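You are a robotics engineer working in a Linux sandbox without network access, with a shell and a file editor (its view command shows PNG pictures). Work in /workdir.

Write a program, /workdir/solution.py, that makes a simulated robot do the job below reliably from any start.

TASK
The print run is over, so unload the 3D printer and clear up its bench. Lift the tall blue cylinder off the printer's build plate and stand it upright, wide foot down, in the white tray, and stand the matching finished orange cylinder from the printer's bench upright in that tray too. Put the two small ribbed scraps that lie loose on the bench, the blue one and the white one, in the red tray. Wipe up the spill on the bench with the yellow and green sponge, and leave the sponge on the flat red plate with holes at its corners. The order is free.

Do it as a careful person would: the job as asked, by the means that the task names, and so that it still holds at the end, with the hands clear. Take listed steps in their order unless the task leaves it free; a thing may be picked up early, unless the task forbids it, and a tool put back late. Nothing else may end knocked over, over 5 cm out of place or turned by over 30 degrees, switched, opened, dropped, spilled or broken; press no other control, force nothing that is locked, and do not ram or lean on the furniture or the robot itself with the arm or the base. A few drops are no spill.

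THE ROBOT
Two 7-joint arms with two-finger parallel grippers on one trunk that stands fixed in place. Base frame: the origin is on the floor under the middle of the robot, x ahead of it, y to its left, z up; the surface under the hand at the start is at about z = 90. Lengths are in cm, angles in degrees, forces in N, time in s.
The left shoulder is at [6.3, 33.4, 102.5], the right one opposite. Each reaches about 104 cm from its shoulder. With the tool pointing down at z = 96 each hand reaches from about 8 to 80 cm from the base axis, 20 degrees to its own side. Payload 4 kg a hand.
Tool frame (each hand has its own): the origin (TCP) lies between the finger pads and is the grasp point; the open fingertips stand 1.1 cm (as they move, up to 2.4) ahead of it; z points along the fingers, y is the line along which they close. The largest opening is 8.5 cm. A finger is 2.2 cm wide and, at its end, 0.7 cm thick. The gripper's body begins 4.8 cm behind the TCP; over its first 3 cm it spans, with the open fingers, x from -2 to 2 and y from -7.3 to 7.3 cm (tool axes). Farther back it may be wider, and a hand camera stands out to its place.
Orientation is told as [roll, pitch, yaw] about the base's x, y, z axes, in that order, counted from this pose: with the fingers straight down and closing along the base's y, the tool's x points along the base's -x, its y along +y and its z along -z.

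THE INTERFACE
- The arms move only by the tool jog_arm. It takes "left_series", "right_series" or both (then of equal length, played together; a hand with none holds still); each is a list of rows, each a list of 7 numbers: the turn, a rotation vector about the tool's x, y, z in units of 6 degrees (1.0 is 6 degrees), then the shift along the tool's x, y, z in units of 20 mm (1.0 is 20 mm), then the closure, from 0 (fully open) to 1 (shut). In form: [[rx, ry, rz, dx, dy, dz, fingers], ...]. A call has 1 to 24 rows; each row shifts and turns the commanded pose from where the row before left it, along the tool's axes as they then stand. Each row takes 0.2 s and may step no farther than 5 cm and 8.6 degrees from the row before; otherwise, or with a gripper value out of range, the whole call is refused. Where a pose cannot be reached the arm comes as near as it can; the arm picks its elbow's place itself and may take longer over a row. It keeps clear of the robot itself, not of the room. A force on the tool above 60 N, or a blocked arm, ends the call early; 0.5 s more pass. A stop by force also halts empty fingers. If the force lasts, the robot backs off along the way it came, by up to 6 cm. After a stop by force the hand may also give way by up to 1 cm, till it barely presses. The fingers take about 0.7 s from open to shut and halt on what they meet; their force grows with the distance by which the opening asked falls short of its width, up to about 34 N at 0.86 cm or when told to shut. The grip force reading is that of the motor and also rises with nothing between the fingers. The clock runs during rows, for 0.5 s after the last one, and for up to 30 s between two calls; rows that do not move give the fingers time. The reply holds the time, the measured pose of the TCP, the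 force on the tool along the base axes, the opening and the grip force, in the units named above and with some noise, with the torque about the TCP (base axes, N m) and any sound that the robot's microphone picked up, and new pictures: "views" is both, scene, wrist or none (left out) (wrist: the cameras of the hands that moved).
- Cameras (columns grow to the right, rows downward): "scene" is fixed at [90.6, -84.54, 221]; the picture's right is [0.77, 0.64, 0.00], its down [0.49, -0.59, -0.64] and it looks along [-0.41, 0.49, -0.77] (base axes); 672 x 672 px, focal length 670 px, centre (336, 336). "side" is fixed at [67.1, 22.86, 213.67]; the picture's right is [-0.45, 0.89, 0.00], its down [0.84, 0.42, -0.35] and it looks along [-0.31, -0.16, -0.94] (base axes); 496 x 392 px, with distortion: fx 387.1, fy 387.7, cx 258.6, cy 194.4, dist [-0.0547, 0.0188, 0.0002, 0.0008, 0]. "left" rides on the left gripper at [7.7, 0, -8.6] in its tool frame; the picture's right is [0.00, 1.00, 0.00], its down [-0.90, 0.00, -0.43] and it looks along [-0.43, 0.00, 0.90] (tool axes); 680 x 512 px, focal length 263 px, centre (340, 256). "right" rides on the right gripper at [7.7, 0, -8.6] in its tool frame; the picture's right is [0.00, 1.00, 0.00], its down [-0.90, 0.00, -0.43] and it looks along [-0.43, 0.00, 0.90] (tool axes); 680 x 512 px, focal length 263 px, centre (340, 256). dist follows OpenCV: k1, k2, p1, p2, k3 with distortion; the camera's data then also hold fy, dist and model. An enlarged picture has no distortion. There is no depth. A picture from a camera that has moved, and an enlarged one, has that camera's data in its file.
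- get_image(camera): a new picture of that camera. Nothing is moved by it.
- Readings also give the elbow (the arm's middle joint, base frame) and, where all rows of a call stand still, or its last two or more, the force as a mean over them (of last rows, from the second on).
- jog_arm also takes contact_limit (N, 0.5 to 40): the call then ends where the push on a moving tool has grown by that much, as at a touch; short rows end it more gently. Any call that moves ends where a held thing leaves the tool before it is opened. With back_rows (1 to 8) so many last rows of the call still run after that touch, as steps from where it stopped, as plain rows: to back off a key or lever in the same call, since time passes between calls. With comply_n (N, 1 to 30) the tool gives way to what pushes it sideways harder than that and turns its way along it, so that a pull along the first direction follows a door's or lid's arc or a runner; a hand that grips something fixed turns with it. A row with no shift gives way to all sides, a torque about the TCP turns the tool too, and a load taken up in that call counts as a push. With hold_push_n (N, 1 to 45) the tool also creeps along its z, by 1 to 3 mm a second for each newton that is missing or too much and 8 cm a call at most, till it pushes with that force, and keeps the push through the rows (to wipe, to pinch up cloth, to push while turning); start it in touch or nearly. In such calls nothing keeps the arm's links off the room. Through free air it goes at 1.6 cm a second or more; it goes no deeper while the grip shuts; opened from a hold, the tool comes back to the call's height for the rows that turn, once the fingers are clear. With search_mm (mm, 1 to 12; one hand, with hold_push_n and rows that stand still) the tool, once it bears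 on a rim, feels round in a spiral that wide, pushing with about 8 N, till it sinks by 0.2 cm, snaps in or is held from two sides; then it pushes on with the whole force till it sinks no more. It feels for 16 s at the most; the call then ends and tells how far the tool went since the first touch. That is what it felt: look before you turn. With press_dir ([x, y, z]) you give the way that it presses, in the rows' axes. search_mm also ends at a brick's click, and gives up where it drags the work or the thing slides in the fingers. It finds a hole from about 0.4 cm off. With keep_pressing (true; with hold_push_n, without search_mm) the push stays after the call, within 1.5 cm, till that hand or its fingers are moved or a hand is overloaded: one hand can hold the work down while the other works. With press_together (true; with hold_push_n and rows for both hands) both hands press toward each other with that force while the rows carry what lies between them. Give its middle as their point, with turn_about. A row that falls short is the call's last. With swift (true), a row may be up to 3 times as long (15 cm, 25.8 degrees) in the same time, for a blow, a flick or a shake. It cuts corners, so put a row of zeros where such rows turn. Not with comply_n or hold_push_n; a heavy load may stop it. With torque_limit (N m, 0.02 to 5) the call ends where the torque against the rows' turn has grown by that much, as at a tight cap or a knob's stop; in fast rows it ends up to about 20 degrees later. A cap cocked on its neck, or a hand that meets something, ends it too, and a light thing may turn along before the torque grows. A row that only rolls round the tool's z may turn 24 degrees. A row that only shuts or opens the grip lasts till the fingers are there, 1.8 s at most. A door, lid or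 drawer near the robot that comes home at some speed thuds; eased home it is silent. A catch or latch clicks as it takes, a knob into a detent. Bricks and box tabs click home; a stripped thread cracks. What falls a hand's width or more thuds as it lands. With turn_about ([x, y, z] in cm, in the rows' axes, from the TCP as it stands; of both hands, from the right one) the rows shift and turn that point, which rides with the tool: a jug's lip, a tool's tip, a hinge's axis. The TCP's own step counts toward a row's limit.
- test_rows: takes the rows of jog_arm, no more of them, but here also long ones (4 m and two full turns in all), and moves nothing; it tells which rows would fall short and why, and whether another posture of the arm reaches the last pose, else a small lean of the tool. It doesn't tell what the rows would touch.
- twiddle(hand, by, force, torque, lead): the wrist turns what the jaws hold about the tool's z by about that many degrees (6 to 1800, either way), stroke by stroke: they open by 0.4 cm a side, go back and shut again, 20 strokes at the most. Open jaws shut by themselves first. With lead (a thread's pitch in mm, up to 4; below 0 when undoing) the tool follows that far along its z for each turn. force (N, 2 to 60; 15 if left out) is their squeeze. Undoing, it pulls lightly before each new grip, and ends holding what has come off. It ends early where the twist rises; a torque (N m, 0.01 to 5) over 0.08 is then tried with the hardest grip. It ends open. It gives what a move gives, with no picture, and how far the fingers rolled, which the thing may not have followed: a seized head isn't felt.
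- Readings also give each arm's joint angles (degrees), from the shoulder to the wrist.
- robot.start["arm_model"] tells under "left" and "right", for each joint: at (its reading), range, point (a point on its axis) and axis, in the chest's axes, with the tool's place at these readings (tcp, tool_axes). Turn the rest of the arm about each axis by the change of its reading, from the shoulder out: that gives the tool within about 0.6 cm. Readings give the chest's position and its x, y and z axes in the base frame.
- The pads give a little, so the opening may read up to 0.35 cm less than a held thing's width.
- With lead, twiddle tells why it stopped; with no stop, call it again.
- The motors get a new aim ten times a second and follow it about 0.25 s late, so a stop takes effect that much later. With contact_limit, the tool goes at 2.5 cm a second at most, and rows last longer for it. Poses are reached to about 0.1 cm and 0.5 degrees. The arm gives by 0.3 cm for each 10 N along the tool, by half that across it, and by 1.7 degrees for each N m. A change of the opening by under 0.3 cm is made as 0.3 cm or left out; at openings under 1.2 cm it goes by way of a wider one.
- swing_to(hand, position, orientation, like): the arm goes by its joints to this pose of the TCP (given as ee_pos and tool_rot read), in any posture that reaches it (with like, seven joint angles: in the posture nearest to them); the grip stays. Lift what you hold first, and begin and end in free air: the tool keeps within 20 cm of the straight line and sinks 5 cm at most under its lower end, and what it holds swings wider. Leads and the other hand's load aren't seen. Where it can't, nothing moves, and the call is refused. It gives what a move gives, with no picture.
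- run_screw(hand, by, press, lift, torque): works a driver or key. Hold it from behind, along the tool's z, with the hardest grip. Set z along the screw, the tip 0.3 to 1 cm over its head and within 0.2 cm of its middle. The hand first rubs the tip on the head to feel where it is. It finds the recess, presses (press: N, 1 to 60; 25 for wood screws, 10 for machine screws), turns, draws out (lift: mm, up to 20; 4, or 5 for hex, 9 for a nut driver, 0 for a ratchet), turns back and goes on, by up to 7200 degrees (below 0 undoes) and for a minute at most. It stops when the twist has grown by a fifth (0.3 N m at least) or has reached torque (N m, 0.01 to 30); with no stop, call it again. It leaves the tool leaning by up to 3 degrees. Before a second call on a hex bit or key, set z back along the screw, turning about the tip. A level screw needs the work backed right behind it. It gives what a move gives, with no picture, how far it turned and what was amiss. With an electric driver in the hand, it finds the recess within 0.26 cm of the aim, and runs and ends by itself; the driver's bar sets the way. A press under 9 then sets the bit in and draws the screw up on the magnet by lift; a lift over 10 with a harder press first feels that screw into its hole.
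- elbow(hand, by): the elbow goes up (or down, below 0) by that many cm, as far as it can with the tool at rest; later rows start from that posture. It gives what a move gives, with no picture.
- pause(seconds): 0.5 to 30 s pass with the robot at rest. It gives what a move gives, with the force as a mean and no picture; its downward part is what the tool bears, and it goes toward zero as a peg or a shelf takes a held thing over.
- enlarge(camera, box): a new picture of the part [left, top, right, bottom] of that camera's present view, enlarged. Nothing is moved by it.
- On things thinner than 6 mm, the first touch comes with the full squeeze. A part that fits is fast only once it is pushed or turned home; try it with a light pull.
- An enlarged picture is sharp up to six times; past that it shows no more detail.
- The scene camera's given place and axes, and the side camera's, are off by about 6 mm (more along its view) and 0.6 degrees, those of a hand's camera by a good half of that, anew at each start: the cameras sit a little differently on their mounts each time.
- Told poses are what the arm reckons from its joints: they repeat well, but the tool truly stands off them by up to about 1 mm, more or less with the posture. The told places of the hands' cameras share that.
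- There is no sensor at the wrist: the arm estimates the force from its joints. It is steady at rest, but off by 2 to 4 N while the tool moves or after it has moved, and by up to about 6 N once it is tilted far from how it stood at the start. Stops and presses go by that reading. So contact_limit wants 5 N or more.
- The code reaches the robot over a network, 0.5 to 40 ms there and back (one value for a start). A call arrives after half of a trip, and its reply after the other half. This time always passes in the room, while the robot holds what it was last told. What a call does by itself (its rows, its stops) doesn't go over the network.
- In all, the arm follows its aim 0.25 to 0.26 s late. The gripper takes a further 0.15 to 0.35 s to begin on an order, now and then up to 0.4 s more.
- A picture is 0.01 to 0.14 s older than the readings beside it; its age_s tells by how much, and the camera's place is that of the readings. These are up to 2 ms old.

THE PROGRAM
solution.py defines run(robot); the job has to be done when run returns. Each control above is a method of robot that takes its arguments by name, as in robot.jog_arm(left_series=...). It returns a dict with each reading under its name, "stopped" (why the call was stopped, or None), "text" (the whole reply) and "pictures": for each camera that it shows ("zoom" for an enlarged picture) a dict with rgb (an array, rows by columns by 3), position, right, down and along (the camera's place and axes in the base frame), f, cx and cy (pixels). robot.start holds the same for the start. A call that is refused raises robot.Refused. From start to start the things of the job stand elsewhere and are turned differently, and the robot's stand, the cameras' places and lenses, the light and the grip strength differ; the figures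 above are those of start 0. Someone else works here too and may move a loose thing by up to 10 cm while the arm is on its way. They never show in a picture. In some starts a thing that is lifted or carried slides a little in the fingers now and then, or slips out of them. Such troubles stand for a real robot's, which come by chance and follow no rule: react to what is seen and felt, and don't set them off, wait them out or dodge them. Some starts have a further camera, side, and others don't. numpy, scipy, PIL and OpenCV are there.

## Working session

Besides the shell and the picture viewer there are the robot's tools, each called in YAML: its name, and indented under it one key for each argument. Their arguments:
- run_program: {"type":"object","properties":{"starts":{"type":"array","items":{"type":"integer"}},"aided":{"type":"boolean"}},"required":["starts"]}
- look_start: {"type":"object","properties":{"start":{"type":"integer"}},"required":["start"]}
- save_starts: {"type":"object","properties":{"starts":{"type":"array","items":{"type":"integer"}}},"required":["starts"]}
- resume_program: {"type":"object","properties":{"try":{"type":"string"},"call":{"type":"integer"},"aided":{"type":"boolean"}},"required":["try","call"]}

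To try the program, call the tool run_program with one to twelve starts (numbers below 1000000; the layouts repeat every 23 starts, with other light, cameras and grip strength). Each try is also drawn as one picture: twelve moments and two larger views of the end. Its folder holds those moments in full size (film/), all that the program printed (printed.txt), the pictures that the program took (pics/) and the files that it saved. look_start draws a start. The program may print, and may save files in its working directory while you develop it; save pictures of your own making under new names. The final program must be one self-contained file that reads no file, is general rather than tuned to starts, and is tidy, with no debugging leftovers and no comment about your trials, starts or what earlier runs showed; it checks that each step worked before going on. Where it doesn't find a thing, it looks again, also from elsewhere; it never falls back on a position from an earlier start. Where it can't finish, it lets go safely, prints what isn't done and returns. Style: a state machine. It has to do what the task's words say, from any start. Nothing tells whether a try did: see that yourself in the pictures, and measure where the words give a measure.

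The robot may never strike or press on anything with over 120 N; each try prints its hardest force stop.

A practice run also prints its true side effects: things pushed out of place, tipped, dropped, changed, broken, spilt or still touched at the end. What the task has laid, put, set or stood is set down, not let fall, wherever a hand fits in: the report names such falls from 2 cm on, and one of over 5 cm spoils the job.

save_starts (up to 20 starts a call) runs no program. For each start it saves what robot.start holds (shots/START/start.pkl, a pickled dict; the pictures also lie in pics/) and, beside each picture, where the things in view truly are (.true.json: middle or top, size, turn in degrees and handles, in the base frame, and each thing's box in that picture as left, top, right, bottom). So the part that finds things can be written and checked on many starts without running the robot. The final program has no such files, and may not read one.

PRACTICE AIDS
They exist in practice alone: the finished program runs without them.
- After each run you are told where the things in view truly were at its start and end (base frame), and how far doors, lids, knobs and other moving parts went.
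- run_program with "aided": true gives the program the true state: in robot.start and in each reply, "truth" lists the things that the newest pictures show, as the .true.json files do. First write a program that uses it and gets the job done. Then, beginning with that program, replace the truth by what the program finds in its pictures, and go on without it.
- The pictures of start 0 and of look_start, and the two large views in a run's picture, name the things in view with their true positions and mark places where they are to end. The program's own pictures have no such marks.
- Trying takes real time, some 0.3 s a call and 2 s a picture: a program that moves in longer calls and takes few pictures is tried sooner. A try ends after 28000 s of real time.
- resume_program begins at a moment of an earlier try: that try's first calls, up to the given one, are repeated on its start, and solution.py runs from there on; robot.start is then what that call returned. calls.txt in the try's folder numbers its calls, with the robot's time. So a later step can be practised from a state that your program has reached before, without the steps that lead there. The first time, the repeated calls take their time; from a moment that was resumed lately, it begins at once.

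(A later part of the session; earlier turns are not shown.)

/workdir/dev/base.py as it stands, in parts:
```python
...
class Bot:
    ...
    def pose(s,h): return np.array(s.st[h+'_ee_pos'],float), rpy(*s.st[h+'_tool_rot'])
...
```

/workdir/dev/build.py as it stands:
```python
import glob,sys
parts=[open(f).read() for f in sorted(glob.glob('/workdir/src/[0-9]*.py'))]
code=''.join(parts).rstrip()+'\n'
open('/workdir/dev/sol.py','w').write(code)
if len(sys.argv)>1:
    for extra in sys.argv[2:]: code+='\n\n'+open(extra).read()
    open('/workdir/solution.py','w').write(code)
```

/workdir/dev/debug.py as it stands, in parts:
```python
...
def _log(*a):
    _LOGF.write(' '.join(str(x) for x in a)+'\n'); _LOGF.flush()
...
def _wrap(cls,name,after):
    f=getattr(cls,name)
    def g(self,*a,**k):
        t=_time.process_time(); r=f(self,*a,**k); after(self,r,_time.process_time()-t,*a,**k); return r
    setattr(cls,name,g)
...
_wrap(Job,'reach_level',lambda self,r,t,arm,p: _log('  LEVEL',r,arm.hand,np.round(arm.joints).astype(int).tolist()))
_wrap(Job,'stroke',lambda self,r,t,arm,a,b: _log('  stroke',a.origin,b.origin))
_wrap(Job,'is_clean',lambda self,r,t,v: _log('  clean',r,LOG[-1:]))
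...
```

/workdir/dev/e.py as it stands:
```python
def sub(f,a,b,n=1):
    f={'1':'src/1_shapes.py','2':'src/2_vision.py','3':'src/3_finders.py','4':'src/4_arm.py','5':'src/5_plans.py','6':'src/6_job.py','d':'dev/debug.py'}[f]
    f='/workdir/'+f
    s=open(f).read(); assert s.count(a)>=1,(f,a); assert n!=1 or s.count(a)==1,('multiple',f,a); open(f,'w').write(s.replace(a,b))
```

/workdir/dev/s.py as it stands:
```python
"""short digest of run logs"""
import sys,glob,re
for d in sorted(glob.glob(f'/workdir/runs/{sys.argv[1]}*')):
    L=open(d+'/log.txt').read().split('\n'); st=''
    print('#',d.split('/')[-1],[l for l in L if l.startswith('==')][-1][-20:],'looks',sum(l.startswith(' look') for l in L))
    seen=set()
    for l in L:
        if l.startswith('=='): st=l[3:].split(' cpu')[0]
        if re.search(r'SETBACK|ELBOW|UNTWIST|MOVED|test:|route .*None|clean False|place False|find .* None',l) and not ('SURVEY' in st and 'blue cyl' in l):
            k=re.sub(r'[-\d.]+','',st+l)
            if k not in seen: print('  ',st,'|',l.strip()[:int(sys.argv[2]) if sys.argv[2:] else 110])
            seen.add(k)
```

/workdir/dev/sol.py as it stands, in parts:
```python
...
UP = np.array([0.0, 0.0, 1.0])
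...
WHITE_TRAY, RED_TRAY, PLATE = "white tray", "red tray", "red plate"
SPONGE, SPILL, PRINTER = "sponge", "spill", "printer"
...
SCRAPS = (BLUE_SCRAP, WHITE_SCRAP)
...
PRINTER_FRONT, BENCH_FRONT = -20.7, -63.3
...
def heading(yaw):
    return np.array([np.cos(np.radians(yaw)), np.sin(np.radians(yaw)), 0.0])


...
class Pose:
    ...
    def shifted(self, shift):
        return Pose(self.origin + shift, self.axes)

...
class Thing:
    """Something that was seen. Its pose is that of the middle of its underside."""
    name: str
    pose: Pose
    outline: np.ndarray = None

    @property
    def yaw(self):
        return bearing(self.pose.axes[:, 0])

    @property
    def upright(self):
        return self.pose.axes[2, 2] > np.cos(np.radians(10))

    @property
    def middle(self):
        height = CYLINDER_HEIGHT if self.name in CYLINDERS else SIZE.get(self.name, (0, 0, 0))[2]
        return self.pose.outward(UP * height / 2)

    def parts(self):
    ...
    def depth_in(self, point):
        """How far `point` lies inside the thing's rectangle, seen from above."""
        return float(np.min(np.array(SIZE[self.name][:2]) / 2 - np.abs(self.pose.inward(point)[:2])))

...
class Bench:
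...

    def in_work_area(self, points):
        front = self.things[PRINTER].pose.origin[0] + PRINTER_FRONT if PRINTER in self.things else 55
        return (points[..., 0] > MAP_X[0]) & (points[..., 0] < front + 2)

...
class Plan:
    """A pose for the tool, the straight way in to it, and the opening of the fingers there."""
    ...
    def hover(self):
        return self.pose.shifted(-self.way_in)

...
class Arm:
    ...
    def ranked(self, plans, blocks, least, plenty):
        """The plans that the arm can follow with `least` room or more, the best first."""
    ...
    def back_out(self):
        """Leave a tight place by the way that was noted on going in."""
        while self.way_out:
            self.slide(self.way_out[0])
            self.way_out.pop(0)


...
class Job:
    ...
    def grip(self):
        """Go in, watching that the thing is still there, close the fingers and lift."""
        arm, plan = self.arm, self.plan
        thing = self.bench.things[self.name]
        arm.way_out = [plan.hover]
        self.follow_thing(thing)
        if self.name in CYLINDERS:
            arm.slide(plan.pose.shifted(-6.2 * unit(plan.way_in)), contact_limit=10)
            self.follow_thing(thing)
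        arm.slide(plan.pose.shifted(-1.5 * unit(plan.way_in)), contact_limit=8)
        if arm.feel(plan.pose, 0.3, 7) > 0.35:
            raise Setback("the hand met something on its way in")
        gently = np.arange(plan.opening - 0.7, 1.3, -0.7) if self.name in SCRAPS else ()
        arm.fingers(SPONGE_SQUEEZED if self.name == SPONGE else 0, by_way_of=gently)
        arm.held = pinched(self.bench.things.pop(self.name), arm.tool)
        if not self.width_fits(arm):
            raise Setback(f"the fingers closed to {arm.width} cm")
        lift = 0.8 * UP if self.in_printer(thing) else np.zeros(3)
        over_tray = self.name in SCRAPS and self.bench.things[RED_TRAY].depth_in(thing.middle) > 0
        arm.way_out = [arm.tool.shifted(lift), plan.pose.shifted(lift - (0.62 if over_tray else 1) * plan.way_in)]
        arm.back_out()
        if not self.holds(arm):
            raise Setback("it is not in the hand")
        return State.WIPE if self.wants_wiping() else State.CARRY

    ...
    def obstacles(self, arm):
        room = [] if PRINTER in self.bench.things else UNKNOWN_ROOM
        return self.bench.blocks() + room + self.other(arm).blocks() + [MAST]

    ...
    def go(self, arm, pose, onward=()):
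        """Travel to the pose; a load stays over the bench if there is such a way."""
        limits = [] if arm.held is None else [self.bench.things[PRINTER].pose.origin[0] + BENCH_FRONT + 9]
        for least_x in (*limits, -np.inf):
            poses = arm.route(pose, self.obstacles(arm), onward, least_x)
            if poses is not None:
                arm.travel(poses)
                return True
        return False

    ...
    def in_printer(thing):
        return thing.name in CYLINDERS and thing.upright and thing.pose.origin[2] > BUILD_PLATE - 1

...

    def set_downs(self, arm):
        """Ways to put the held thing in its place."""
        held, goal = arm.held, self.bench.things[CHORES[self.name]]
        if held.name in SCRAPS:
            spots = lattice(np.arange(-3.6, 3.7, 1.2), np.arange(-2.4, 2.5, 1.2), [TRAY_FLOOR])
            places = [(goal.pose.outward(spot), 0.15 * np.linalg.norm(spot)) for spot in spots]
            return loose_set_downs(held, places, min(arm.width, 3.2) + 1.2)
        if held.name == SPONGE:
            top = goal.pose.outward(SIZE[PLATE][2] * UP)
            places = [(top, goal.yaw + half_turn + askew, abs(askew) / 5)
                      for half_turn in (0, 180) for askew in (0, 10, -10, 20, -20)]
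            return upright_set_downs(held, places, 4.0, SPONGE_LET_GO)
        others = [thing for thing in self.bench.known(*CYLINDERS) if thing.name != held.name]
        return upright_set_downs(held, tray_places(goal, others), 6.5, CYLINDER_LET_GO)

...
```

run_program:
  starts: [100,111,101,112,113,114,115,116,119,130]

```text
start 100: the program ran to its end; ended at 349 s after 248 calls; force stops 0; side effects: none; picture: runs/028_start100/film.png
truly, at the start (base frame, cm): blue cylinder middle [78.3, 7.7, 106.1], turned -92.0 degrees; finished parts tray top [30.1, -14.1, 90.3], turned 144.0 degrees; printed cylinder middle [32.1, -56.6, 96.8], turned 14.0 degrees; support scrap middle [52.2, -2.1, 90.5], turned 170.0 degrees; scrap tray middle [39.0, 15.0, 91.7], turned 168.0 degrees; support scrap middle [25.5, -49.3, 90.5], turned 138.0 degrees; sponge middle [30.1, 44.0, 91.6]; printed base plate middle [38.0, 29.6, 90.9], turned -10.0 degrees; cable chain middle [60.5, 13.7, 122.9], slid to 0.0 (shut 0.0, open 5.2); printer print button middle [56.9, -17.1, 105.2], slid to -0.0 (shut 0.0, open 0.2); printer heat button middle [56.9, -20.3, 105.2], slid to -0.0 (shut 0.0, open 0.2); printer purge button middle [56.9, -23.5, 105.2], slid to -0.0 (shut 0.0, open 0.2); printer home button middle [56.9, -17.1, 102.4], slid to -0.0 (shut 0.0, open 0.2); printer bed out button middle [56.9, -20.3, 102.4], slid to -0.0 (shut 0.0, open 0.2); finished parts tray middle [30.1, -14.1, 91.5], turned 144.0 degrees; printer stop button middle [56.9, -23.5, 102.4], slid to -0.0 (shut 0.0, open 0.2)
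truly, at the end (base frame, cm): blue cylinder middle [33.3, -18.4, 97.2], turned -142.0 degrees; finished parts tray top [30.1, -14.1, 90.3], turned 144.0 degrees; printed cylinder middle [25.6, -10.6, 97.2], turned 111.0 degrees; support scrap middle [41.4, 15.7, 90.9], turned -90.0 degrees; scrap tray middle [39.0, 15.0, 91.7], turned 168.0 degrees; support scrap middle [37.6, 15.1, 90.9], turned -130.0 degrees; sponge middle [37.6, 29.6, 93.4]; printed base plate middle [38.0, 29.6, 90.9], turned -10.0 degrees; sanding block middle [50.5, 64.0, 91.5], turned -32.0 degrees
truly, parts that move: cable chain slides from 0 (shut) to 52 (open) mm: 0 at the start, 0 to 0 on the way, 0 at the end; printer print button slides from 0 (shut) to 2 (open) mm: -0 at the start, -0 to -0 on the way, -0 at the end; printer heat button slides from 0 (shut) to 2 (open) mm: -0 at the start, -0 to -0 on the way, -0 at the end; printer purge button slides from 0 (shut) to 2 (open) mm: -0 at the start, -0 to -0 on the way, -0 at the end; printer home button slides from 0 (shut) to 2 (open) mm: -0 at the start, -0 to -0 on the way, -0 at the end; printer bed out button slides from 0 (shut) to 2 (open) mm: -0 at the start, -0 to -0 on the way, -0 at the end; printer stop button slides from 0 (shut) to 2 (open) mm: -0 at the start, -0 to -0 on the way, -0 at the end; printer unload button slides from 0 (shut) to 2 (open) mm: -0 at the start, -0 to -0 on the way, -0 at the end
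carry (orange cylinder): stopped in row 1 (right hand): the held thing
The job is done.

start 111: the program ran to its end; ended at 303 s after 216 calls; force stops 0; side effects: none; picture: runs/028_start111/film.png
truly, at the start (base frame, cm): blue cylinder middle [78.3, -37.3, 106.1], turned -92.0 degrees; finished parts tray top [25.8, -58.5, 90.3], turned 153.0 degrees; printed cylinder middle [18.0, -85.0, 96.8], turned -161.0 degrees; support scrap middle [54.7, -60.1, 90.5], turned -74.0 degrees; scrap tray middle [40.9, -32.6, 91.7], turned -20.0 degrees; support scrap middle [37.3, -96.3, 90.5], turned -129.0 degrees; sponge middle [24.7, -4.2, 91.6]; printed base plate middle [36.0, -11.8, 90.9], turned 92.0 degrees; cable chain middle [60.5, -31.3, 122.9], slid to 0.0 (shut 0.0, open 5.2); open glue pot middle [47.0, -6.5, 90.9], turned -90.0 degrees; support scrap middle [43.6, -37.2, 90.9], turned 90.0 degrees; foam glue dabber middle [51.5, -12.5, 92.5]; printer gantry middle [67.3, -38.6, 121.9], slid to 0.0 (shut 0.0, open 16.2); printer print button middle [56.9, -62.1, 105.2], slid to -0.0 (shut 0.0, open 0.2); support scrap middle [41.7, -28.8, 90.9], turned 44.0 degrees; finished parts tray middle [25.8, -58.5, 91.5], turned 153.0 degrees
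truly, at the end (base frame, cm): blue cylinder middle [31.2, -59.8, 97.2], turned 168.0 degrees; finished parts tray top [25.8, -58.5, 90.3], turned 153.0 degrees; printed cylinder middle [20.8, -56.3, 97.2], turned -140.0 degrees; support scrap middle [43.5, -33.1, 90.9], turned -26.0 degrees; scrap tray middle [40.9, -32.6, 91.7], turned -20.0 degrees; support scrap middle [39.2, -33.6, 90.9], turned -70.0 degrees; sponge middle [36.0, -11.8, 93.4]; printed base plate middle [36.0, -11.8, 90.9], turned 92.0 degrees; finished parts tray middle [25.8, -58.5, 91.5], turned 153.0 degrees; printer print button middle [56.9, -62.1, 105.2], slid to -0.0 (shut 0.0, open 0.2); printer heat button middle [56.9, -65.3, 105.2], slid to -0.0 (shut 0.0, open 0.2); printer purge button middle [56.9, -68.5, 105.2], slid to -0.0 (shut 0.0, open 0.2); parts scale tare button middle [47.4, 50.5, 91.9], slid to -0.0 (shut 0.0, open 0.2); printer power switch middle [56.7, -62.8, 95.9], turned to 12.0 degrees (shut -12.0, open 12.0); support scrap middle [43.6, -37.2, 90.9], turned 90.0 degrees; memory stick middle [50.0, -75.8, 93.0], turned -90.0 degrees
truly, parts that move: cable chain slides from 0 (shut) to 52 (open) mm: 0 at the start, 0 to 0 on the way, 0 at the end; printer gantry slides from 0 (shut) to 162 (open) mm: 0 at the start, 0 to 0 on the way, 0 at the end; printer print button slides from 0 (shut) to 2 (open) mm: -0 at the start, -0 to -0 on the way, -0 at the end; printer heat button slides from 0 (shut) to 2 (open) mm: -0 at the start, -0 to -0 on the way, -0 at the end; parts scale tare button slides from 0 (shut) to 2 (open) mm: -0 at the start, -0 to -0 on the way, -0 at the end; print head slides from 0 (shut) to 100 (open) mm: 0 at the start, 0 to 0 on the way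, 0 at the end; printer home button slides from 0 (shut) to 2 (open) mm: -0 at the start, -0 to -0 on the way, -0 at the end; printer purge button slides from 0 (shut) to 2 (open) mm: -0 at the start, -0 to -0 on the way, -0 at the end
The job is done.

start 101: the program ran to its end; ended at 313 s after 210 calls; force stops 0; side effects: none; picture: runs/028_start101/film.png
truly, at the start (base frame, cm): blue cylinder middle [83.3, 2.7, 106.1], turned -92.0 degrees; finished parts tray top [32.3, -14.1, 90.3], turned -90.0 degrees; printed cylinder middle [30.2, -47.8, 96.8], turned 16.0 degrees; support scrap middle [46.1, -28.2, 90.5], turned -47.0 degrees; scrap tray middle [45.0, 7.0, 91.7], turned -90.0 degrees; support scrap middle [41.9, -48.4, 90.5], turned 21.0 degrees; sponge middle [26.3, 39.1, 91.6]; printed base plate middle [39.8, 25.3, 90.9], turned -169.0 degrees; finished parts tray middle [32.3, -14.1, 91.5], turned -90.0 degrees; cable chain middle [65.5, 8.7, 122.9], slid to 0.0 (shut 0.0, open 5.2); support scrap middle [41.6, 2.9, 90.9], turned 20.0 degrees; support scrap middle [48.9, 7.5, 90.9], turned -26.0 degrees; printer print button middle [61.9, -22.1, 105.2], slid to -0.0 (shut 0.0, open 0.2); printer heat button middle [61.9, -25.3, 105.2], slid to -0.0 (shut 0.0, open 0.2); printer home button middle [61.9, -22.1, 102.4], slid to -0.0 (shut 0.0, open 0.2); printer purge button middle [61.9, -28.5, 105.2], slid to -0.0 (shut 0.0, open 0.2)
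truly, at the end (base frame, cm): blue cylinder middle [34.1, -19.5, 97.2], turned -152.0 degrees; finished parts tray top [32.3, -14.1, 90.3], turned -90.0 degrees; printed cylinder middle [32.5, -8.6, 97.2], turned 87.0 degrees; support scrap middle [46.4, 3.6, 90.9], turned -79.0 degrees; scrap tray middle [45.0, 7.0, 91.7], turned -90.0 degrees; support scrap middle [43.7, 7.2, 90.9], turned 40.0 degrees; sponge middle [40.0, 25.1, 93.4]; printed base plate middle [39.8, 25.3, 90.9], turned -169.0 degrees
truly, parts that move: cable chain slides from 0 (shut) to 52 (open) mm: 0 at the start, 0 to 0 on the way, 0 at the end; printer print button slides from 0 (shut) to 2 (open) mm: -0 at the start, -0 to -0 on the way, -0 at the end; printer heat button slides from 0 (shut) to 2 (open) mm: -0 at the start, -0 to -0 on the way, -0 at the end; printer home button slides from 0 (shut) to 2 (open) mm: -0 at the start, -0 to -0 on the way, -0 at the end; printer purge button slides from 0 (shut) to 2 (open) mm: -0 at the start, -0 to -0 on the way, -0 at the end; printer bed out button slides from 0 (shut) to 2 (open) mm: -0 at the start, -0 to -0 on the way, -0 at the end; printer stop button slides from 0 (shut) to 2 (open) mm: -0 at the start, -0 to -0 on the way, -0 at the end; printer unload button slides from 0 (shut) to 2 (open) mm: -0 at the start, -0 to -0 on the way, -0 at the end
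The job is done.

start 112: the program ran to its end; ended at 370 s after 242 calls; force stops 0; side effects: none; picture: runs/028_start112/film.png
truly, at the start (base frame, cm): blue cylinder middle [78.3, 12.7, 106.1], turned -92.0 degrees; finished parts tray top [34.7, -9.3, 90.3], turned -177.0 degrees; printed cylinder middle [36.7, -31.2, 96.8], turned 60.0 degrees; support scrap middle [53.5, -0.4, 90.5], turned 167.0 degrees; scrap tray middle [40.7, 13.9, 91.7], turned -166.0 degrees; support scrap middle [30.8, -43.6, 90.5], turned 135.0 degrees; sponge middle [21.8, 40.0, 91.6]; printed base plate middle [36.2, 38.4, 90.9], turned -80.0 degrees; printer print button middle [56.9, -12.1, 105.2], slid to -0.0 (shut 0.0, open 0.2); printer heat button middle [56.9, -15.3, 105.2], slid to -0.0 (shut 0.0, open 0.2); printer purge button middle [56.9, -18.5, 105.2], slid to -0.0 (shut 0.0, open 0.2); cable chain middle [60.5, 18.7, 122.9], slid to 0.0 (shut 0.0, open 5.2); printer home button middle [56.9, -12.1, 102.4], slid to -0.0 (shut 0.0, open 0.2); printer bed out button middle [56.9, -15.3, 102.4], slid to -0.0 (shut 0.0, open 0.2); printer stop button middle [56.9, -18.5, 102.4], slid to -0.0 (shut 0.0, open 0.2); printer unload button middle [56.9, -12.1, 99.7], slid to -0.0 (shut 0.0, open 0.2)
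truly, at the end (base frame, cm): blue cylinder middle [40.2, -9.2, 97.2], turned -92.0 degrees; finished parts tray top [34.7, -9.3, 90.3], turned -177.0 degrees; printed cylinder middle [29.1, -9.5, 97.2], turned 99.0 degrees; support scrap middle [43.6, 17.2, 90.9], turned -159.0 degrees; scrap tray middle [40.7, 13.9, 91.7], turned -166.0 degrees; support scrap middle [40.5, 13.7, 90.9], turned -150.0 degrees; sponge middle [36.2, 38.4, 93.4]; printed base plate middle [36.2, 38.4, 90.9], turned -80.0 degrees; open glue pot middle [47.0, 43.5, 90.9], turned -90.0 degrees; sanding block middle [50.5, 69.0, 91.5], turned -32.0 degrees
truly, parts that move: printer print button slides from 0 (shut) to 2 (open) mm: -0 at the start, -0 to -0 on the way, -0 at the end; printer heat button slides from 0 (shut) to 2 (open) mm: -0 at the start, -0 to -0 on the way, -0 at the end; printer purge button slides from 0 (shut) to 2 (open) mm: -0 at the start, -0 to -0 on the way, -0 at the end; cable chain slides from 0 (shut) to 52 (open) mm: 0 at the start, 0 to 0 on the way, 0 at the end; printer home button slides from 0 (shut) to 2 (open) mm: -0 at the start, -0 to -0 on the way, -0 at the end; printer bed out button slides from 0 (shut) to 2 (open) mm: -0 at the start, -0 to -0 on the way, -0 at the end; printer stop button slides from 0 (shut) to 2 (open) mm: -0 at the start, -0 to -0 on the way, -0 at the end; printer unload button slides from 0 (shut) to 2 (open) mm: -0 at the start, -0 to -0 on the way, -0 at the end
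grip (white scrap): the fingers closed to 0.0 cm
The job is done.

start 113: the program ran to its end; ended at 331 s after 216 calls; force stops 0; side effects: none; picture: runs/028_start113/film.png
truly, at the start (base frame, cm): blue cylinder middle [88.3, 7.7, 106.1], turned -92.0 degrees; finished parts tray top [38.4, -15.1, 90.3], turned -172.0 degrees; printed cylinder middle [49.7, -42.3, 96.8], turned -145.0 degrees; support scrap middle [60.7, -13.9, 90.5], turned 30.0 degrees; scrap tray middle [51.9, 8.9, 91.7], turned 1.0 degrees; support scrap middle [50.7, -27.9, 90.5], turned 154.0 degrees; sponge middle [29.3, 28.8, 91.6]; printed base plate middle [44.6, 28.3, 90.9], turned -81.0 degrees; finished parts tray middle [38.4, -15.1, 91.5], turned -172.0 degrees; support scrap middle [51.3, 12.7, 90.9], turned 65.0 degrees; printer print button middle [66.9, -17.1, 105.2], slid to -0.0 (shut 0.0, open 0.2); printer heat button middle [66.9, -20.3, 105.2], slid to -0.0 (shut 0.0, open 0.2); printer home button middle [66.9, -17.1, 102.4], slid to -0.0 (shut 0.0, open 0.2); printer purge button middle [66.9, -23.5, 105.2], slid to -0.0 (shut 0.0, open 0.2); printer bed out button middle [66.9, -20.3, 102.4], slid to -0.0 (shut 0.0, open 0.2); cable chain middle [70.5, 13.7, 122.9], slid to 0.0 (shut 0.0, open 5.2)
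truly, at the end (base frame, cm): blue cylinder middle [43.7, -14.0, 97.2], turned -102.0 degrees; finished parts tray top [38.4, -15.1, 90.3], turned -172.0 degrees; printed cylinder middle [32.7, -16.0, 97.2], turned -95.0 degrees; support scrap middle [54.5, 10.3, 90.9], turned 26.0 degrees; scrap tray middle [51.9, 8.9, 91.7], turned 1.0 degrees; support scrap middle [49.6, 7.5, 90.9], turned -180.0 degrees; sponge middle [44.6, 27.9, 93.4]; printed base plate middle [44.6, 28.3, 90.9], turned -81.0 degrees
truly, parts that move: printer print button slides from 0 (shut) to 2 (open) mm: -0 at the start, -0 to -0 on the way, -0 at the end; printer heat button slides from 0 (shut) to 2 (open) mm: -0 at the start, -0 to -0 on the way, -0 at the end; printer home button slides from 0 (shut) to 2 (open) mm: -0 at the start, -0 to -0 on the way, -0 at the end; printer purge button slides from 0 (shut) to 2 (open) mm: -0 at the start, -0 to -0 on the way, -0 at the end; printer bed out button slides from 0 (shut) to 2 (open) mm: -0 at the start, -0 to -0 on the way, -0 at the end; cable chain slides from 0 (shut) to 52 (open) mm: 0 at the start, 0 to 0 on the way, 0 at the end; printer gantry slides from 0 (shut) to 162 (open) mm: 0 at the start, 0 to 0 on the way, 0 at the end; print head slides from 0 (shut) to 100 (open) mm: 0 at the start, 0 to 0 on the way, 0 at the end
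The job is done.

start 114: the program ran to its end; ended at 472 s after 287 calls; force stops 0; side effects: none; picture: runs/028_start114/film.png
truly, at the start (base frame, cm): blue cylinder middle [78.3, 7.7, 106.1], turned -92.0 degrees; finished parts tray top [34.8, -13.7, 90.3], turned 0.0 degrees; printed cylinder middle [32.0, -50.1, 96.8], turned 97.0 degrees; support scrap middle [50.7, -21.0, 90.5], turned -136.0 degrees; scrap tray middle [40.0, 12.0, 91.7], turned -90.0 degrees; support scrap middle [23.8, -59.5, 90.5], turned -127.0 degrees; sponge middle [23.5, 33.2, 91.6]; printed base plate middle [30.7, 51.2, 90.9], turned -125.0 degrees; cable chain middle [60.5, 13.7, 122.9], slid to 0.0 (shut 0.0, open 5.2); printer print button middle [56.9, -17.1, 105.2], slid to -0.0 (shut 0.0, open 0.2); printer heat button middle [56.9, -20.3, 105.2], slid to -0.0 (shut 0.0, open 0.2); printer purge button middle [56.9, -23.5, 105.2], slid to -0.0 (shut 0.0, open 0.2); printer home button middle [56.9, -17.1, 102.4], slid to -0.0 (shut 0.0, open 0.2); printer bed out button middle [56.9, -20.3, 102.4], slid to -0.0 (shut 0.0, open 0.2); finished parts tray middle [34.8, -13.7, 91.5], turned 0.0 degrees; support scrap middle [36.6, 7.9, 90.9], turned 20.0 degrees
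truly, at the end (base frame, cm): blue cylinder middle [39.9, -13.6, 97.2], turned -116.0 degrees; finished parts tray top [34.8, -13.7, 90.3], turned 0.0 degrees; printed cylinder middle [29.2, -13.3, 97.2], turned 146.0 degrees; support scrap middle [41.5, 8.4, 90.9], turned -59.0 degrees; scrap tray middle [40.0, 12.0, 91.7], turned -90.0 degrees; support scrap middle [39.1, 13.3, 90.9], turned -20.0 degrees; sponge middle [30.6, 51.3, 93.4]; printed base plate middle [30.7, 51.2, 90.9], turned -125.0 degrees; sanding block middle [50.5, 64.0, 91.5], turned -32.0 degrees
truly, parts that move: cable chain slides from 0 (shut) to 52 (open) mm: 0 at the start, 0 to 0 on the way, 0 at the end; printer print button slides from 0 (shut) to 2 (open) mm: -0 at the start, -0 to -0 on the way, -0 at the end; printer heat button slides from 0 (shut) to 2 (open) mm: -0 at the start, -0 to -0 on the way, -0 at the end; printer purge button slides from 0 (shut) to 2 (open) mm: -0 at the start, -0 to -0 on the way, -0 at the end; printer home button slides from 0 (shut) to 2 (open) mm: -0 at the start, -0 to -0 on the way, -0 at the end; printer bed out button slides from 0 (shut) to 2 (open) mm: -0 at the start, -0 to -0 on the way, -0 at the end; printer stop button slides from 0 (shut) to 2 (open) mm: -0 at the start, -0 to -0 on the way, -0 at the end; printer unload button slides from 0 (shut) to 2 (open) mm: -0 at the start, -0 to -0 on the way, -0 at the end
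carry (orange cylinder): stopped in row 4 (right hand): the held thing
grip (orange cylinder): stopped in row 6 (right hand): the held thing 
The job is done.

start 115: the program ran to its end; ended at 330 s after 221 calls; force stops 0; side effects: none; picture: runs/028_start115/film.png
truly, at the start (base frame, cm): blue cylinder middle [78.3, 2.7, 106.1], turned -92.0 degrees; finished parts tray top [25.1, -17.7, 90.3], turned 103.0 degrees; printed cylinder middle [20.2, -58.3, 96.8], turned 55.0 degrees; support scrap middle [46.0, -19.8, 90.5], turned 108.0 degrees; scrap tray middle [42.4, 14.5, 91.7], turned -9.0 degrees; support scrap middle [33.9, -52.3, 90.5], turned 146.0 degrees; sponge middle [23.3, 24.7, 91.6]; printed base plate middle [35.1, 44.5, 90.9], turned -138.0 degrees; printer heat button middle [56.9, -25.3, 105.2], slid to -0.0 (shut 0.0, open 0.2); printer purge button middle [56.9, -28.5, 105.2], slid to -0.0 (shut 0.0, open 0.2); printer print button middle [56.9, -22.1, 105.2], slid to -0.0 (shut 0.0, open 0.2); cable chain middle [60.5, 8.7, 122.9], slid to 0.0 (shut 0.0, open 5.2); printer bed out button middle [56.9, -25.3, 102.4], slid to -0.0 (shut 0.0, open 0.2); printer stop button middle [56.9, -28.5, 102.4], slid to -0.0 (shut 0.0, open 0.2); printer home button middle [56.9, -22.1, 102.4], slid to -0.0 (shut 0.0, open 0.2); printer load button middle [56.9, -25.3, 99.7], slid to -0.0 (shut 0.0, open 0.2)
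truly, at the end (base frame, cm): blue cylinder middle [26.2, -22.9, 97.2], turned -162.0 degrees; finished parts tray top [25.1, -17.7, 90.3], turned 103.0 degrees; printed cylinder middle [24.0, -12.3, 97.2], turned 165.0 degrees; support scrap middle [38.5, 13.7, 90.9], turned 160.0 degrees; scrap tray middle [42.4, 14.5, 91.7], turned -9.0 degrees; support scrap middle [43.4, 14.1, 90.9], turned -131.0 degrees; sponge middle [35.1, 44.3, 93.4]; printed base plate middle [35.1, 44.5, 90.9], turned -138.0 degrees; sanding block middle [50.5, 59.0, 91.5], turned -32.0 degrees
truly, parts that move: printer heat button slides from 0 (shut) to 2 (open) mm: -0 at the start, -0 to -0 on the way, -0 at the end; printer purge button slides from 0 (shut) to 2 (open) mm: -0 at the start, -0 to -0 on the way, -0 at the end; printer print button slides from 0 (shut) to 2 (open) mm: -0 at the start, -0 to -0 on the way, -0 at the end; cable chain slides from 0 (shut) to 52 (open) mm: 0 at the start, 0 to 0 on the way, 0 at the end; printer bed out button slides from 0 (shut) to 2 (open) mm: -0 at the start, -0 to -0 on the way, -0 at the end; printer stop button slides from 0 (shut) to 2 (open) mm: -0 at the start, -0 to -0 on the way, -0 at the end; printer home button slides from 0 (shut) to 2 (open) mm: -0 at the start, -0 to -0 on the way, -0 at the end; printer load button slides from 0 (shut) to 2 (open) mm: -0 at the start, -0 to -0 on the way, -0 at the end
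The job is done.

start 116: the program ran to its end; ended at 294 s after 208 calls; force stops 0; side effects: none; picture: runs/028_start116/film.png
truly, at the start (base frame, cm): blue cylinder middle [83.3, 2.7, 106.1], turned -92.0 degrees; finished parts tray top [32.5, -16.3, 90.3], turned 131.0 degrees; printed cylinder middle [35.2, -48.6, 96.8], turned -73.0 degrees; support scrap middle [56.0, -11.7, 90.5], turned 65.0 degrees; scrap tray middle [45.0, 7.0, 91.7], turned -90.0 degrees; support scrap middle [26.5, -35.9, 90.5], turned -110.0 degrees; sponge middle [27.1, 20.7, 91.6]; printed base plate middle [46.7, 24.5, 90.9], turned -177.0 degrees; cable chain middle [65.5, 8.7, 122.9], slid to 0.0 (shut 0.0, open 5.2); support scrap middle [41.6, 2.9, 90.9], turned 20.0 degrees; support scrap middle [48.9, 7.5, 90.9], turned -26.0 degrees; finished parts tray middle [32.5, -16.3, 91.5], turned 131.0 degrees; printer print button middle [61.9, -22.1, 105.2], slid to -0.0 (shut 0.0, open 0.2); printer gantry middle [72.3, 1.4, 121.9], slid to 0.0 (shut 0.0, open 16.2); printer heat button middle [61.9, -25.3, 105.2], slid to -0.0 (shut 0.0, open 0.2); printer purge button middle [61.9, -28.5, 105.2], slid to -0.0 (shut 0.0, open 0.2)
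truly, at the end (base frame, cm): blue cylinder middle [28.6, -11.5, 97.2], turned -142.0 degrees; finished parts tray top [32.5, -16.3, 90.3], turned 131.0 degrees; printed cylinder middle [36.0, -20.4, 97.2], turned -23.0 degrees; support scrap middle [46.3, 10.5, 90.9], turned -10.0 degrees; scrap tray middle [45.0, 7.0, 91.7], turned -90.0 degrees; support scrap middle [45.0, 7.1, 90.9], turned -40.0 degrees; sponge middle [46.6, 24.5, 93.4]; printed base plate middle [46.7, 24.5, 90.9], turned -177.0 degrees
truly, parts that move: cable chain slides from 0 (shut) to 52 (open) mm: 0 at the start, 0 to 0 on the way, 0 at the end; printer print button slides from 0 (shut) to 2 (open) mm: -0 at the start, -0 to -0 on the way, -0 at the end; printer gantry slides from 0 (shut) to 162 (open) mm: 0 at the start, 0 to 0 on the way, 0 at the end; printer heat button slides from 0 (shut) to 2 (open) mm: -0 at the start, -0 to -0 on the way, -0 at the end; printer purge button slides from 0 (shut) to 2 (open) mm: -0 at the start, -0 to -0 on the way, -0 at the end; printer home button slides from 0 (shut) to 2 (open) mm: -0 at the start, -0 to -0 on the way, -0 at the end; printer bed out button slides from 0 (shut) to 2 (open) mm: -0 at the start, -0 to -0 on the way, -0 at the end; printer stop button slides from 0 (shut) to 2 (open) mm: -0 at the start, -0 to -0 on the way, -0 at the end
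The job is done.

start 119: the program ran to its end; ended at 316 s after 219 calls; force stops 0; side effects: none; picture: runs/028_start119/film.png
truly, at the start (base frame, cm): blue cylinder middle [88.3, 12.7, 106.1], turned -92.0 degrees; finished parts tray top [46.8, -11.3, 90.3], turned 176.0 degrees; printed cylinder middle [43.4, -27.4, 96.8], turned 173.0 degrees; support scrap middle [63.6, 24.1, 90.5], turned 57.0 degrees; scrap tray middle [53.0, 15.0, 91.7], turned 94.0 degrees; support scrap middle [29.7, -17.5, 90.5], turned -50.0 degrees; sponge middle [31.5, 33.1, 91.6]; printed base plate middle [39.7, 51.8, 90.9], turned 74.0 degrees; printer print button middle [66.9, -12.1, 105.2], slid to -0.0 (shut 0.0, open 0.2); printer heat button middle [66.9, -15.3, 105.2], slid to -0.0 (shut 0.0, open 0.2); printer home button middle [66.9, -12.1, 102.4], slid to -0.0 (shut 0.0, open 0.2); printer purge button middle [66.9, -18.5, 105.2], slid to -0.0 (shut 0.0, open 0.2); printer bed out button middle [66.9, -15.3, 102.4], slid to -0.0 (shut 0.0, open 0.2); finished parts tray middle [46.8, -11.3, 91.5], turned 176.0 degrees; printer unload button middle [66.9, -12.1, 99.7], slid to -0.0 (shut 0.0, open 0.2); printer stop button middle [66.9, -18.5, 102.4], slid to -0.0 (shut 0.0, open 0.2)
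truly, at the end (base frame, cm): blue cylinder middle [40.9, -10.4, 97.2], turned -92.0 degrees; finished parts tray top [46.8, -11.3, 90.3], turned 176.0 degrees; printed cylinder middle [52.3, -11.8, 97.2], turned -167.0 degrees; support scrap middle [51.7, 18.2, 90.9], turned 11.0 degrees; scrap tray middle [53.0, 15.0, 91.7], turned 94.0 degrees; support scrap middle [53.4, 13.8, 90.9], turned -4.0 degrees; sponge middle [39.9, 51.6, 93.4]; printed base plate middle [39.7, 51.8, 90.9], turned 74.0 degrees
truly, parts that move: printer print button slides from 0 (shut) to 2 (open) mm: -0 at the start, -0 to -0 on the way, -0 at the end; printer heat button slides from 0 (shut) to 2 (open) mm: -0 at the start, -0 to -0 on the way, -0 at the end; printer home button slides from 0 (shut) to 2 (open) mm: -0 at the start, -0 to -0 on the way, -0 at the end; printer purge button slides from 0 (shut) to 2 (open) mm: -0 at the start, -0 to -0 on the way, -0 at the end; printer bed out button slides from 0 (shut) to 2 (open) mm: -0 at the start, -0 to -0 on the way, -0 at the end; printer unload button slides from 0 (shut) to 2 (open) mm: -0 at the start, -0 to -0 on the way, -0 at the end; printer stop button slides from 0 (shut) to 2 (open) mm: -0 at the start, -0 to -0 on the way, -0 at the end; cable chain slides from 0 (shut) to 52 (open) mm: 0 at the start, 0 to 0 on the way, 0 at the end
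The job is done.

start 130: the program ran to its end; ended at 353 s after 225 calls; force stops 0; side effects: none; picture: runs/028_start130/film.png
truly, at the start (base frame, cm): blue cylinder middle [88.3, 12.7, 106.1], turned -92.0 degrees; finished parts tray top [39.5, -11.8, 90.3], turned 155.0 degrees; printed cylinder middle [38.6, -48.5, 96.8], turned -79.0 degrees; support scrap middle [65.6, -4.1, 90.5], turned -101.0 degrees; scrap tray middle [48.0, 27.0, 91.7], turned 94.0 degrees; support scrap middle [53.5, -37.9, 90.5], turned 53.0 degrees; sponge middle [31.3, 46.9, 91.6]; printed base plate middle [51.0, 55.7, 90.9], turned 22.0 degrees; open glue pot middle [57.0, 43.5, 90.9], turned -90.0 degrees; support scrap middle [51.1, 31.3, 90.9], turned -156.0 degrees; support scrap middle [44.2, 26.2, 90.9], turned 158.0 degrees; memory stick middle [60.0, -29.2, 93.0], turned -90.0 degrees; foam glue dabber middle [61.5, 37.5, 92.5]; memory stick middle [60.0, -25.8, 93.0], turned -90.0 degrees; stick rack middle [60.0, -27.5, 90.7], turned -90.0 degrees; printer purge button middle [66.9, -18.5, 105.2], slid to -0.0 (shut 0.0, open 0.2)
truly, at the end (base frame, cm): blue cylinder middle [34.4, -9.0, 97.2], turned -132.0 degrees; finished parts tray top [39.5, -11.8, 90.3], turned 155.0 degrees; printed cylinder middle [44.4, -14.0, 97.2], turned -29.0 degrees; support scrap middle [46.7, 29.3, 90.9], turned -34.0 degrees; scrap tray middle [48.0, 27.0, 91.7], turned 94.0 degrees; support scrap middle [49.4, 24.8, 90.9], turned 110.0 degrees; sponge middle [51.0, 55.8, 93.4]; printed base plate middle [51.0, 55.7, 90.9], turned 22.0 degrees
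truly, parts that move: printer purge button slides from 0 (shut) to 2 (open) mm: -0 at the start, -0 to -0 on the way, -0 at the end; printer heat button slides from 0 (shut) to 2 (open) mm: -0 at the start, -0 to -0 on the way, -0 at the end; printer print button slides from 0 (shut) to 2 (open) mm: -0 at the start, -0 to -0 on the way, -0 at the end; cable chain slides from 0 (shut) to 52 (open) mm: 0 at the start, 0 to 0 on the way, 0 at the end; laptop lid turns from 0 (shut) to 135 (open) degrees: 123 at the start, 123 to 123 on the way, 123 at the end; printer gantry slides from 0 (shut) to 162 (open) mm: 0 at the start, 0 to 0 on the way, 0 at the end; printer bed out button slides from 0 (shut) to 2 (open) mm: -0 at the start, -0 to -0 on the way, -0 at the end; printer home button slides from 0 (shut) to 2 (open) mm: -0 at the start, -0 to -0 on the way, -0 at the end
The job is done.
```

```bash
cd /workdir && cp solution.py dev/good_028_debug.py && python3 dev/s.py 028 110 | grep -v UNTWIST | cut -c1-170; sed -n '/== REACH orange/,/== INSPECT/p' runs/028_start114/log.txt | grep -v "clutter\|^PRINT\|RECOVER\|CHOOSE\|white tray\|SETBACK\|feel" | cut -c1-125 | sed 's/ j \[.*//'
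```

```text
# 028_start100 nder call 246 cpu 22 looks 47
   FIND sponge call 87 | find spill None | []
   CARRY orange cylinder call 197 | !! SETBACK stopped in row 1 (right hand): the held thing left the tool; the commanded pose is now the measured
# 028_start101 nder call 208 cpu 26 looks 41
# 028_start111 nder call 214 cpu 19 looks 41
# 028_start112 nder call 240 cpu 26 looks 45
   GRIP white scrap call 34 | !! SETBACK the fingers closed to 0.0 cm
   CARRY blue cylinder call 182 | route left [ 40.  -9. 107. 107.  80.  32.] None 0.0s
# 028_start113 nder call 213 cpu 22 looks 41
# 028_start114 nder call 285 cpu 27 looks 50
   CARRY orange cylinder call 201 | !! SETBACK stopped in row 4 (right hand): the held thing left the tool; the commanded pose is now the measured
   GRIP orange cylinder call 220 | !! SETBACK stopped in row 6 (right hand): the held thing left the tool; the commanded pose is now the measured
   FIND orange cylinder call 233 | MOVED orange cylinder [ 25.76 -55.33  90.  ] yaw 52 -> [ 26.93 -52.77  93.05] yaw 54 axis [-0.59 -0.8  -0.12]
   CARRY orange cylinder call 252 | ELBOW right [ -7.2  -15.01 138.22] [-57, -31, -112, 102, 22, 81, -110] -> [  2.2  -19.08 142.13] [-82, -19, -1
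# 028_start115 nder call 218 cpu 17 looks 41
   FIND orange cylinder call 175 | ELBOW right [ -9.21 -45.21 139.78] [36, -28, 56, 82, 25, 113, 6] -> [ -1.1  -32.9  144.01] [-7, -10, 46, 82, 8
# 028_start116 nder call 206 cpu 21 looks 41
# 028_start119 nder call 217 cpu 18 looks 41
# 028_start130 nder call 223 cpu 17 looks 41
== REACH orange cylinder call 189 cpu 20
  fingers 7.5 7.56 z 121.3
  grasp right [ 31.9  -49.98 100.6  257.76   0.     0.  ] open 7.5 room 3.0 0.5s
== GRIP orange cylinder call 192 cpu 20
 look 193_right [32, -50, 110, 258, 0, 0] w 7.56
  find orange cylinder [ 31.95 -50.05  90.  ] yaw 0 | [(0.84)]
 look 195_right [32, -50, 107, 258, 0, 0] w 7.56
  find orange cylinder [ 31.98 -50.04  90.  ] yaw 0 | [(0.85)]
  fingers 0 3.08 z 100.56
== CARRY orange cylinder call 201 cpu 21
  stop row 4 (right hand): the held thing left the tool; the commanded  [ 31.07 -39.24 109.27] w 0.0
  fingers 6.0 5.98 z 109.27
== FIND orange cylinder call 207 cpu 21
 look 210_right [35, -16, 122, 249, 0, 0] w 5.98
 look 213_right [30, -42, 121, 260, 0, 0] w 5.98
  find orange cylinder [ 29.26 -50.98  93.05] yaw 52 axis [-0.61 -0.78 -0.12] | [(0.79)]
 look 216_right [21, -59, 115, 259, 0, 0] w 5.98
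  find orange cylinder [ 29.49 -50.6   93.05] yaw 52 axis [-0.62 -0.78 -0.12] | [(0.89)]
== REACH orange cylinder call 216 cpu 22
  fingers 6.5 6.51 z 115.13
  grasp right [ 22.66 -59.2   92.85 137.82  27.98  35.25] open 6.5 room 3.0 0.5s
== GRIP orange cylinder call 220 cpu 22
 look 221_right [23, -59, 101, 138, 28, 35] w 6.51
  find orange cylinder [ 29.94 -50.11  93.05] yaw 52 axis [-0.61 -0.78 -0.12] | [(0.84)]
 look 223_right [23, -59, 99, 137, 28, 35] w 6.51
  find orange cylinder [ 29.92 -50.07  93.05] yaw 52 axis [-0.61 -0.78 -0.12] | [(0.75)]
  fingers 0 3.08 z 92.8
  stop row 6 (right hand): the held thing left the tool; the commanded  [ 23.12 -58.65 100.91] w 0.0
  fingers 6.0 5.95 z 100.91
== FIND orange cylinder call 233 cpu 22
 look 237_right [32, -14, 122, 142, 0, 0] w 5.95
  MOVED orange cylinder [ 25.76 -55.33  90.  ] yaw 52 -> [ 26.93 -52.77  93.05] yaw 54 axis [-0.59 -0.8  -0.12]
 look 240_right [23, -56, 115, 135, 0, 0] w 5.95
  find orange cylinder [ 27.16 -52.48  93.05] yaw 53 axis [-0.6  -0.79 -0.12] | [(0.88)]
== REACH orange cylinder call 240 cpu 23
  fingers 6.5 6.54 z 114.96
  grasp right [ 20.57 -61.27  92.85 141.63  27.    36.  ] open 6.5 room 3.0 0.6s
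== GRIP orange cylinder call 243 cpu 24
 look 244_right [21, -61, 101, 141, 27, 36] w 6.54
  find orange cylinder [ 27.4  -52.13  93.05] yaw 53 axis [-0.59 -0.8  -0.12] | [(0.85)]
 look 246_right [21, -61, 99, 141, 27, 36] w 6.54
  find orange cylinder [ 27.42 -52.07  93.05] yaw 54 axis [-0.59 -0.8  -0.12] | [(0.78)]
  fingers 0 3.08 z 92.79
== CARRY orange cylinder call 252 cpu 24
  ELBOW right [ -7.2  -15.01 138.22] [-57, -31, -112, 102, 22, 81, -110] -> [  2.2  -19.08 142.13] [-82, -19, -151, 102, 35, 
  place ([28.6, -12.7, 101.3, 49.8, 33.7, -39.8], 2.7, 0.9) 1.3s
 look 260_right [29, -13, 108, 49, 34, -40] w 3.08
  in hand (array([-1.09,  0.  ,  0.32]), array([ 0., -1., -0.])) [0.8  0.92]
== SET_DOWN orange cylinder call 260 cpu 25
  fingers 6.0 5.95 z 100.99
== CHECK orange cylinder call 264 cpu 25
  UNTWIST right [-41, 0, 15, 70, 0, 109, -130] [ 23.14 -57.96 124.11]
 look 271_right [28, -10, 122, 53, 0, 0] w 5.95
  find orange cylinder [ 29.21 -13.36  90.38] yaw 0 | [(0.83)]
== INSPECT orange cylinder call 271 cpu 26
```

```bash
cd /workdir && cat > /tmp/ed.py <<'EOF'
import sys; sys.path.insert(0,'/workdir/dev')
from e import sub
sub('6','''        lift = 0.8 * UP if self.in_printer(thing) else np.zeros(3)
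        over_tray = self.name in SCRAPS and self.bench.things[RED_TRAY].depth_in(thing.middle) > 0
        arm.way_out = [arm.tool.shifted(lift), plan.pose.shifted(lift - (0.62 if over_tray else 1) * plan.way_in)]
        arm.back_out()
''','''        arm.way_out = self.way_up(arm, plan, thing)
        arm.back_out()
''')
sub('6','''    def set_downs(self, arm):''','''    def way_up(self, arm, plan, thing):
        """Poses that lift the grasped thing; one at the bench's edge is first taken in from there."""
        if self.in_printer(thing):
            return [arm.tool.shifted(0.8 * UP), plan.hover.shifted(0.8 * UP)]
        if thing.name in SCRAPS and self.bench.things[RED_TRAY].depth_in(thing.middle) > 0:
            return [plan.pose.shifted(-0.62 * plan.way_in)]
        inward = (self.bench.safe_x - thing.middle[0]) * heading(0)
        low = plan.pose.shifted(inward + 1.5 * UP)
        legs = [Plan(low, way, arm.width, 0.0) for way in (inward, plan.way_in + 1.5 * UP)]
        if inward[0] > 2 and len(list(arm.ranked(legs, self.obstacles(arm), 1.0, 1.0))) == len(legs):
            return [legs[0].hover, low, legs[1].hover]
        return [plan.hover]

    def set_downs(self, arm):''')
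sub('6','''        limits = [] if arm.held is None else [self.bench.things[PRINTER].pose.origin[0] + BENCH_FRONT + 9]
        for least_x in (*limits, -np.inf):''','''        for least_x in (-np.inf,) if arm.held is None else (self.bench.safe_x, -np.inf):''')
sub('3','''    def in_work_area(self, points):''','''    @property
    def safe_x(self):
        """From here on, a thing that falls will stay on the bench."""
        return self.things[PRINTER].pose.origin[0] + BENCH_FRONT + 10

    def in_work_area(self, points):''')
sub('d',"_wrap(Job,'stroke'","_wrap(Job,'way_up',lambda self,r,t,*a: len(r)>2 and _log('  INWARD',r[0].origin,r[1].origin))\n_wrap(Job,'stroke'")
EOF
python3 /tmp/ed.py; python3 dev/build.py x dev/debug.py; sed -n '/== FIND sponge/,/== REACH/p' runs/028_start100/log.txt | head -8 | cut -c1-120;  grep -m1 "find spill" runs/028_start100/log.txt; grep -h "find spill" runs/028*/log.txt | cut -c14-60 | tr '\n' ';' | cut -c1-900
```

```text
== FIND sponge call 87 cpu 9
 look 090_left [27, 13, 112, 45, 0, 0] w 8.51 j [42, -3, -2, 95, 0, 87, 136]
  find spill None | []
 look 093_left [26, 13, 121, 47, 0, 0] w 8.51 j [42, -3, -3, 78, 0, 104, 135]
  find spill [23.51 12.92 90.  ] yaw 0 area 45.7 | []
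 look 096_left [27, 13, 112, 45, 0, 0] w 8.51 j [41, -3, -2, 96, 0, 87, 137]
  find spill [23.63 13.29 90.  ] yaw 0 area 47.8 | []
  clutter now [([51.0, 33.0], [1.0, 1.0]), ([50.0, -32.0], [3.0, 2.0]), ([51.0, 65.0], [4.0, 5.0])]
  find spill [23.73 12.75 90.  ] yaw 0 area 45.5 | []
[23.73 12.75 90.  ] yaw 0 area 45.5 | [];None | [];[23.51 12.92 90.  ] yaw 0 area 45.7 | [];[23.63 13.29 90.  ] yaw 0 area 47.8 | [];[28.65  8.17 90.  ] yaw 0 area 46.7 | [];[29.02  7.21 90.  ] yaw 0 area 47.5 | [];[ 23.63 -31.76  90.  ] yaw 0 area 45.7 | [];[ 23.47 -31.95  90.  ] yaw 0 area 46.2 | [];[23.37 17.89 90.  ] yaw 0 area 46.4 | [];[23.58 18.23 90.  ] yaw 0 area 46.2 | [];[34.16 12.95 90.  ] yaw 0 area 44.7 | [];[34.05 12.74 90.  ] yaw 0 area 46.1 | [];[23.73 13.04 90.  ] yaw 0 area 46.3 | [];[23.59 13.06 90.  ] yaw 0 area 47.1 | [];[23.81  7.58 90.  ] yaw 0 area 46.6 | [];[23.6   7.72 90.  ] yaw 0 area 46.4 | [];[28.89  7.94 90.  ] yaw 0 area 45.6 | [];[28.69  8.36 90.  ] yaw 0 area 45.7 | [];[33.41 17.52 90.  ] yaw 0 area 44.0 | [];[33.59 17.5  90.  ] yaw 0 area 46.1 | [];[33.72 17.93 90.  ] yaw 0 area 45.0 | [];[33.66 17.56 90.  ] yaw 0 area 45.7 | [];
```

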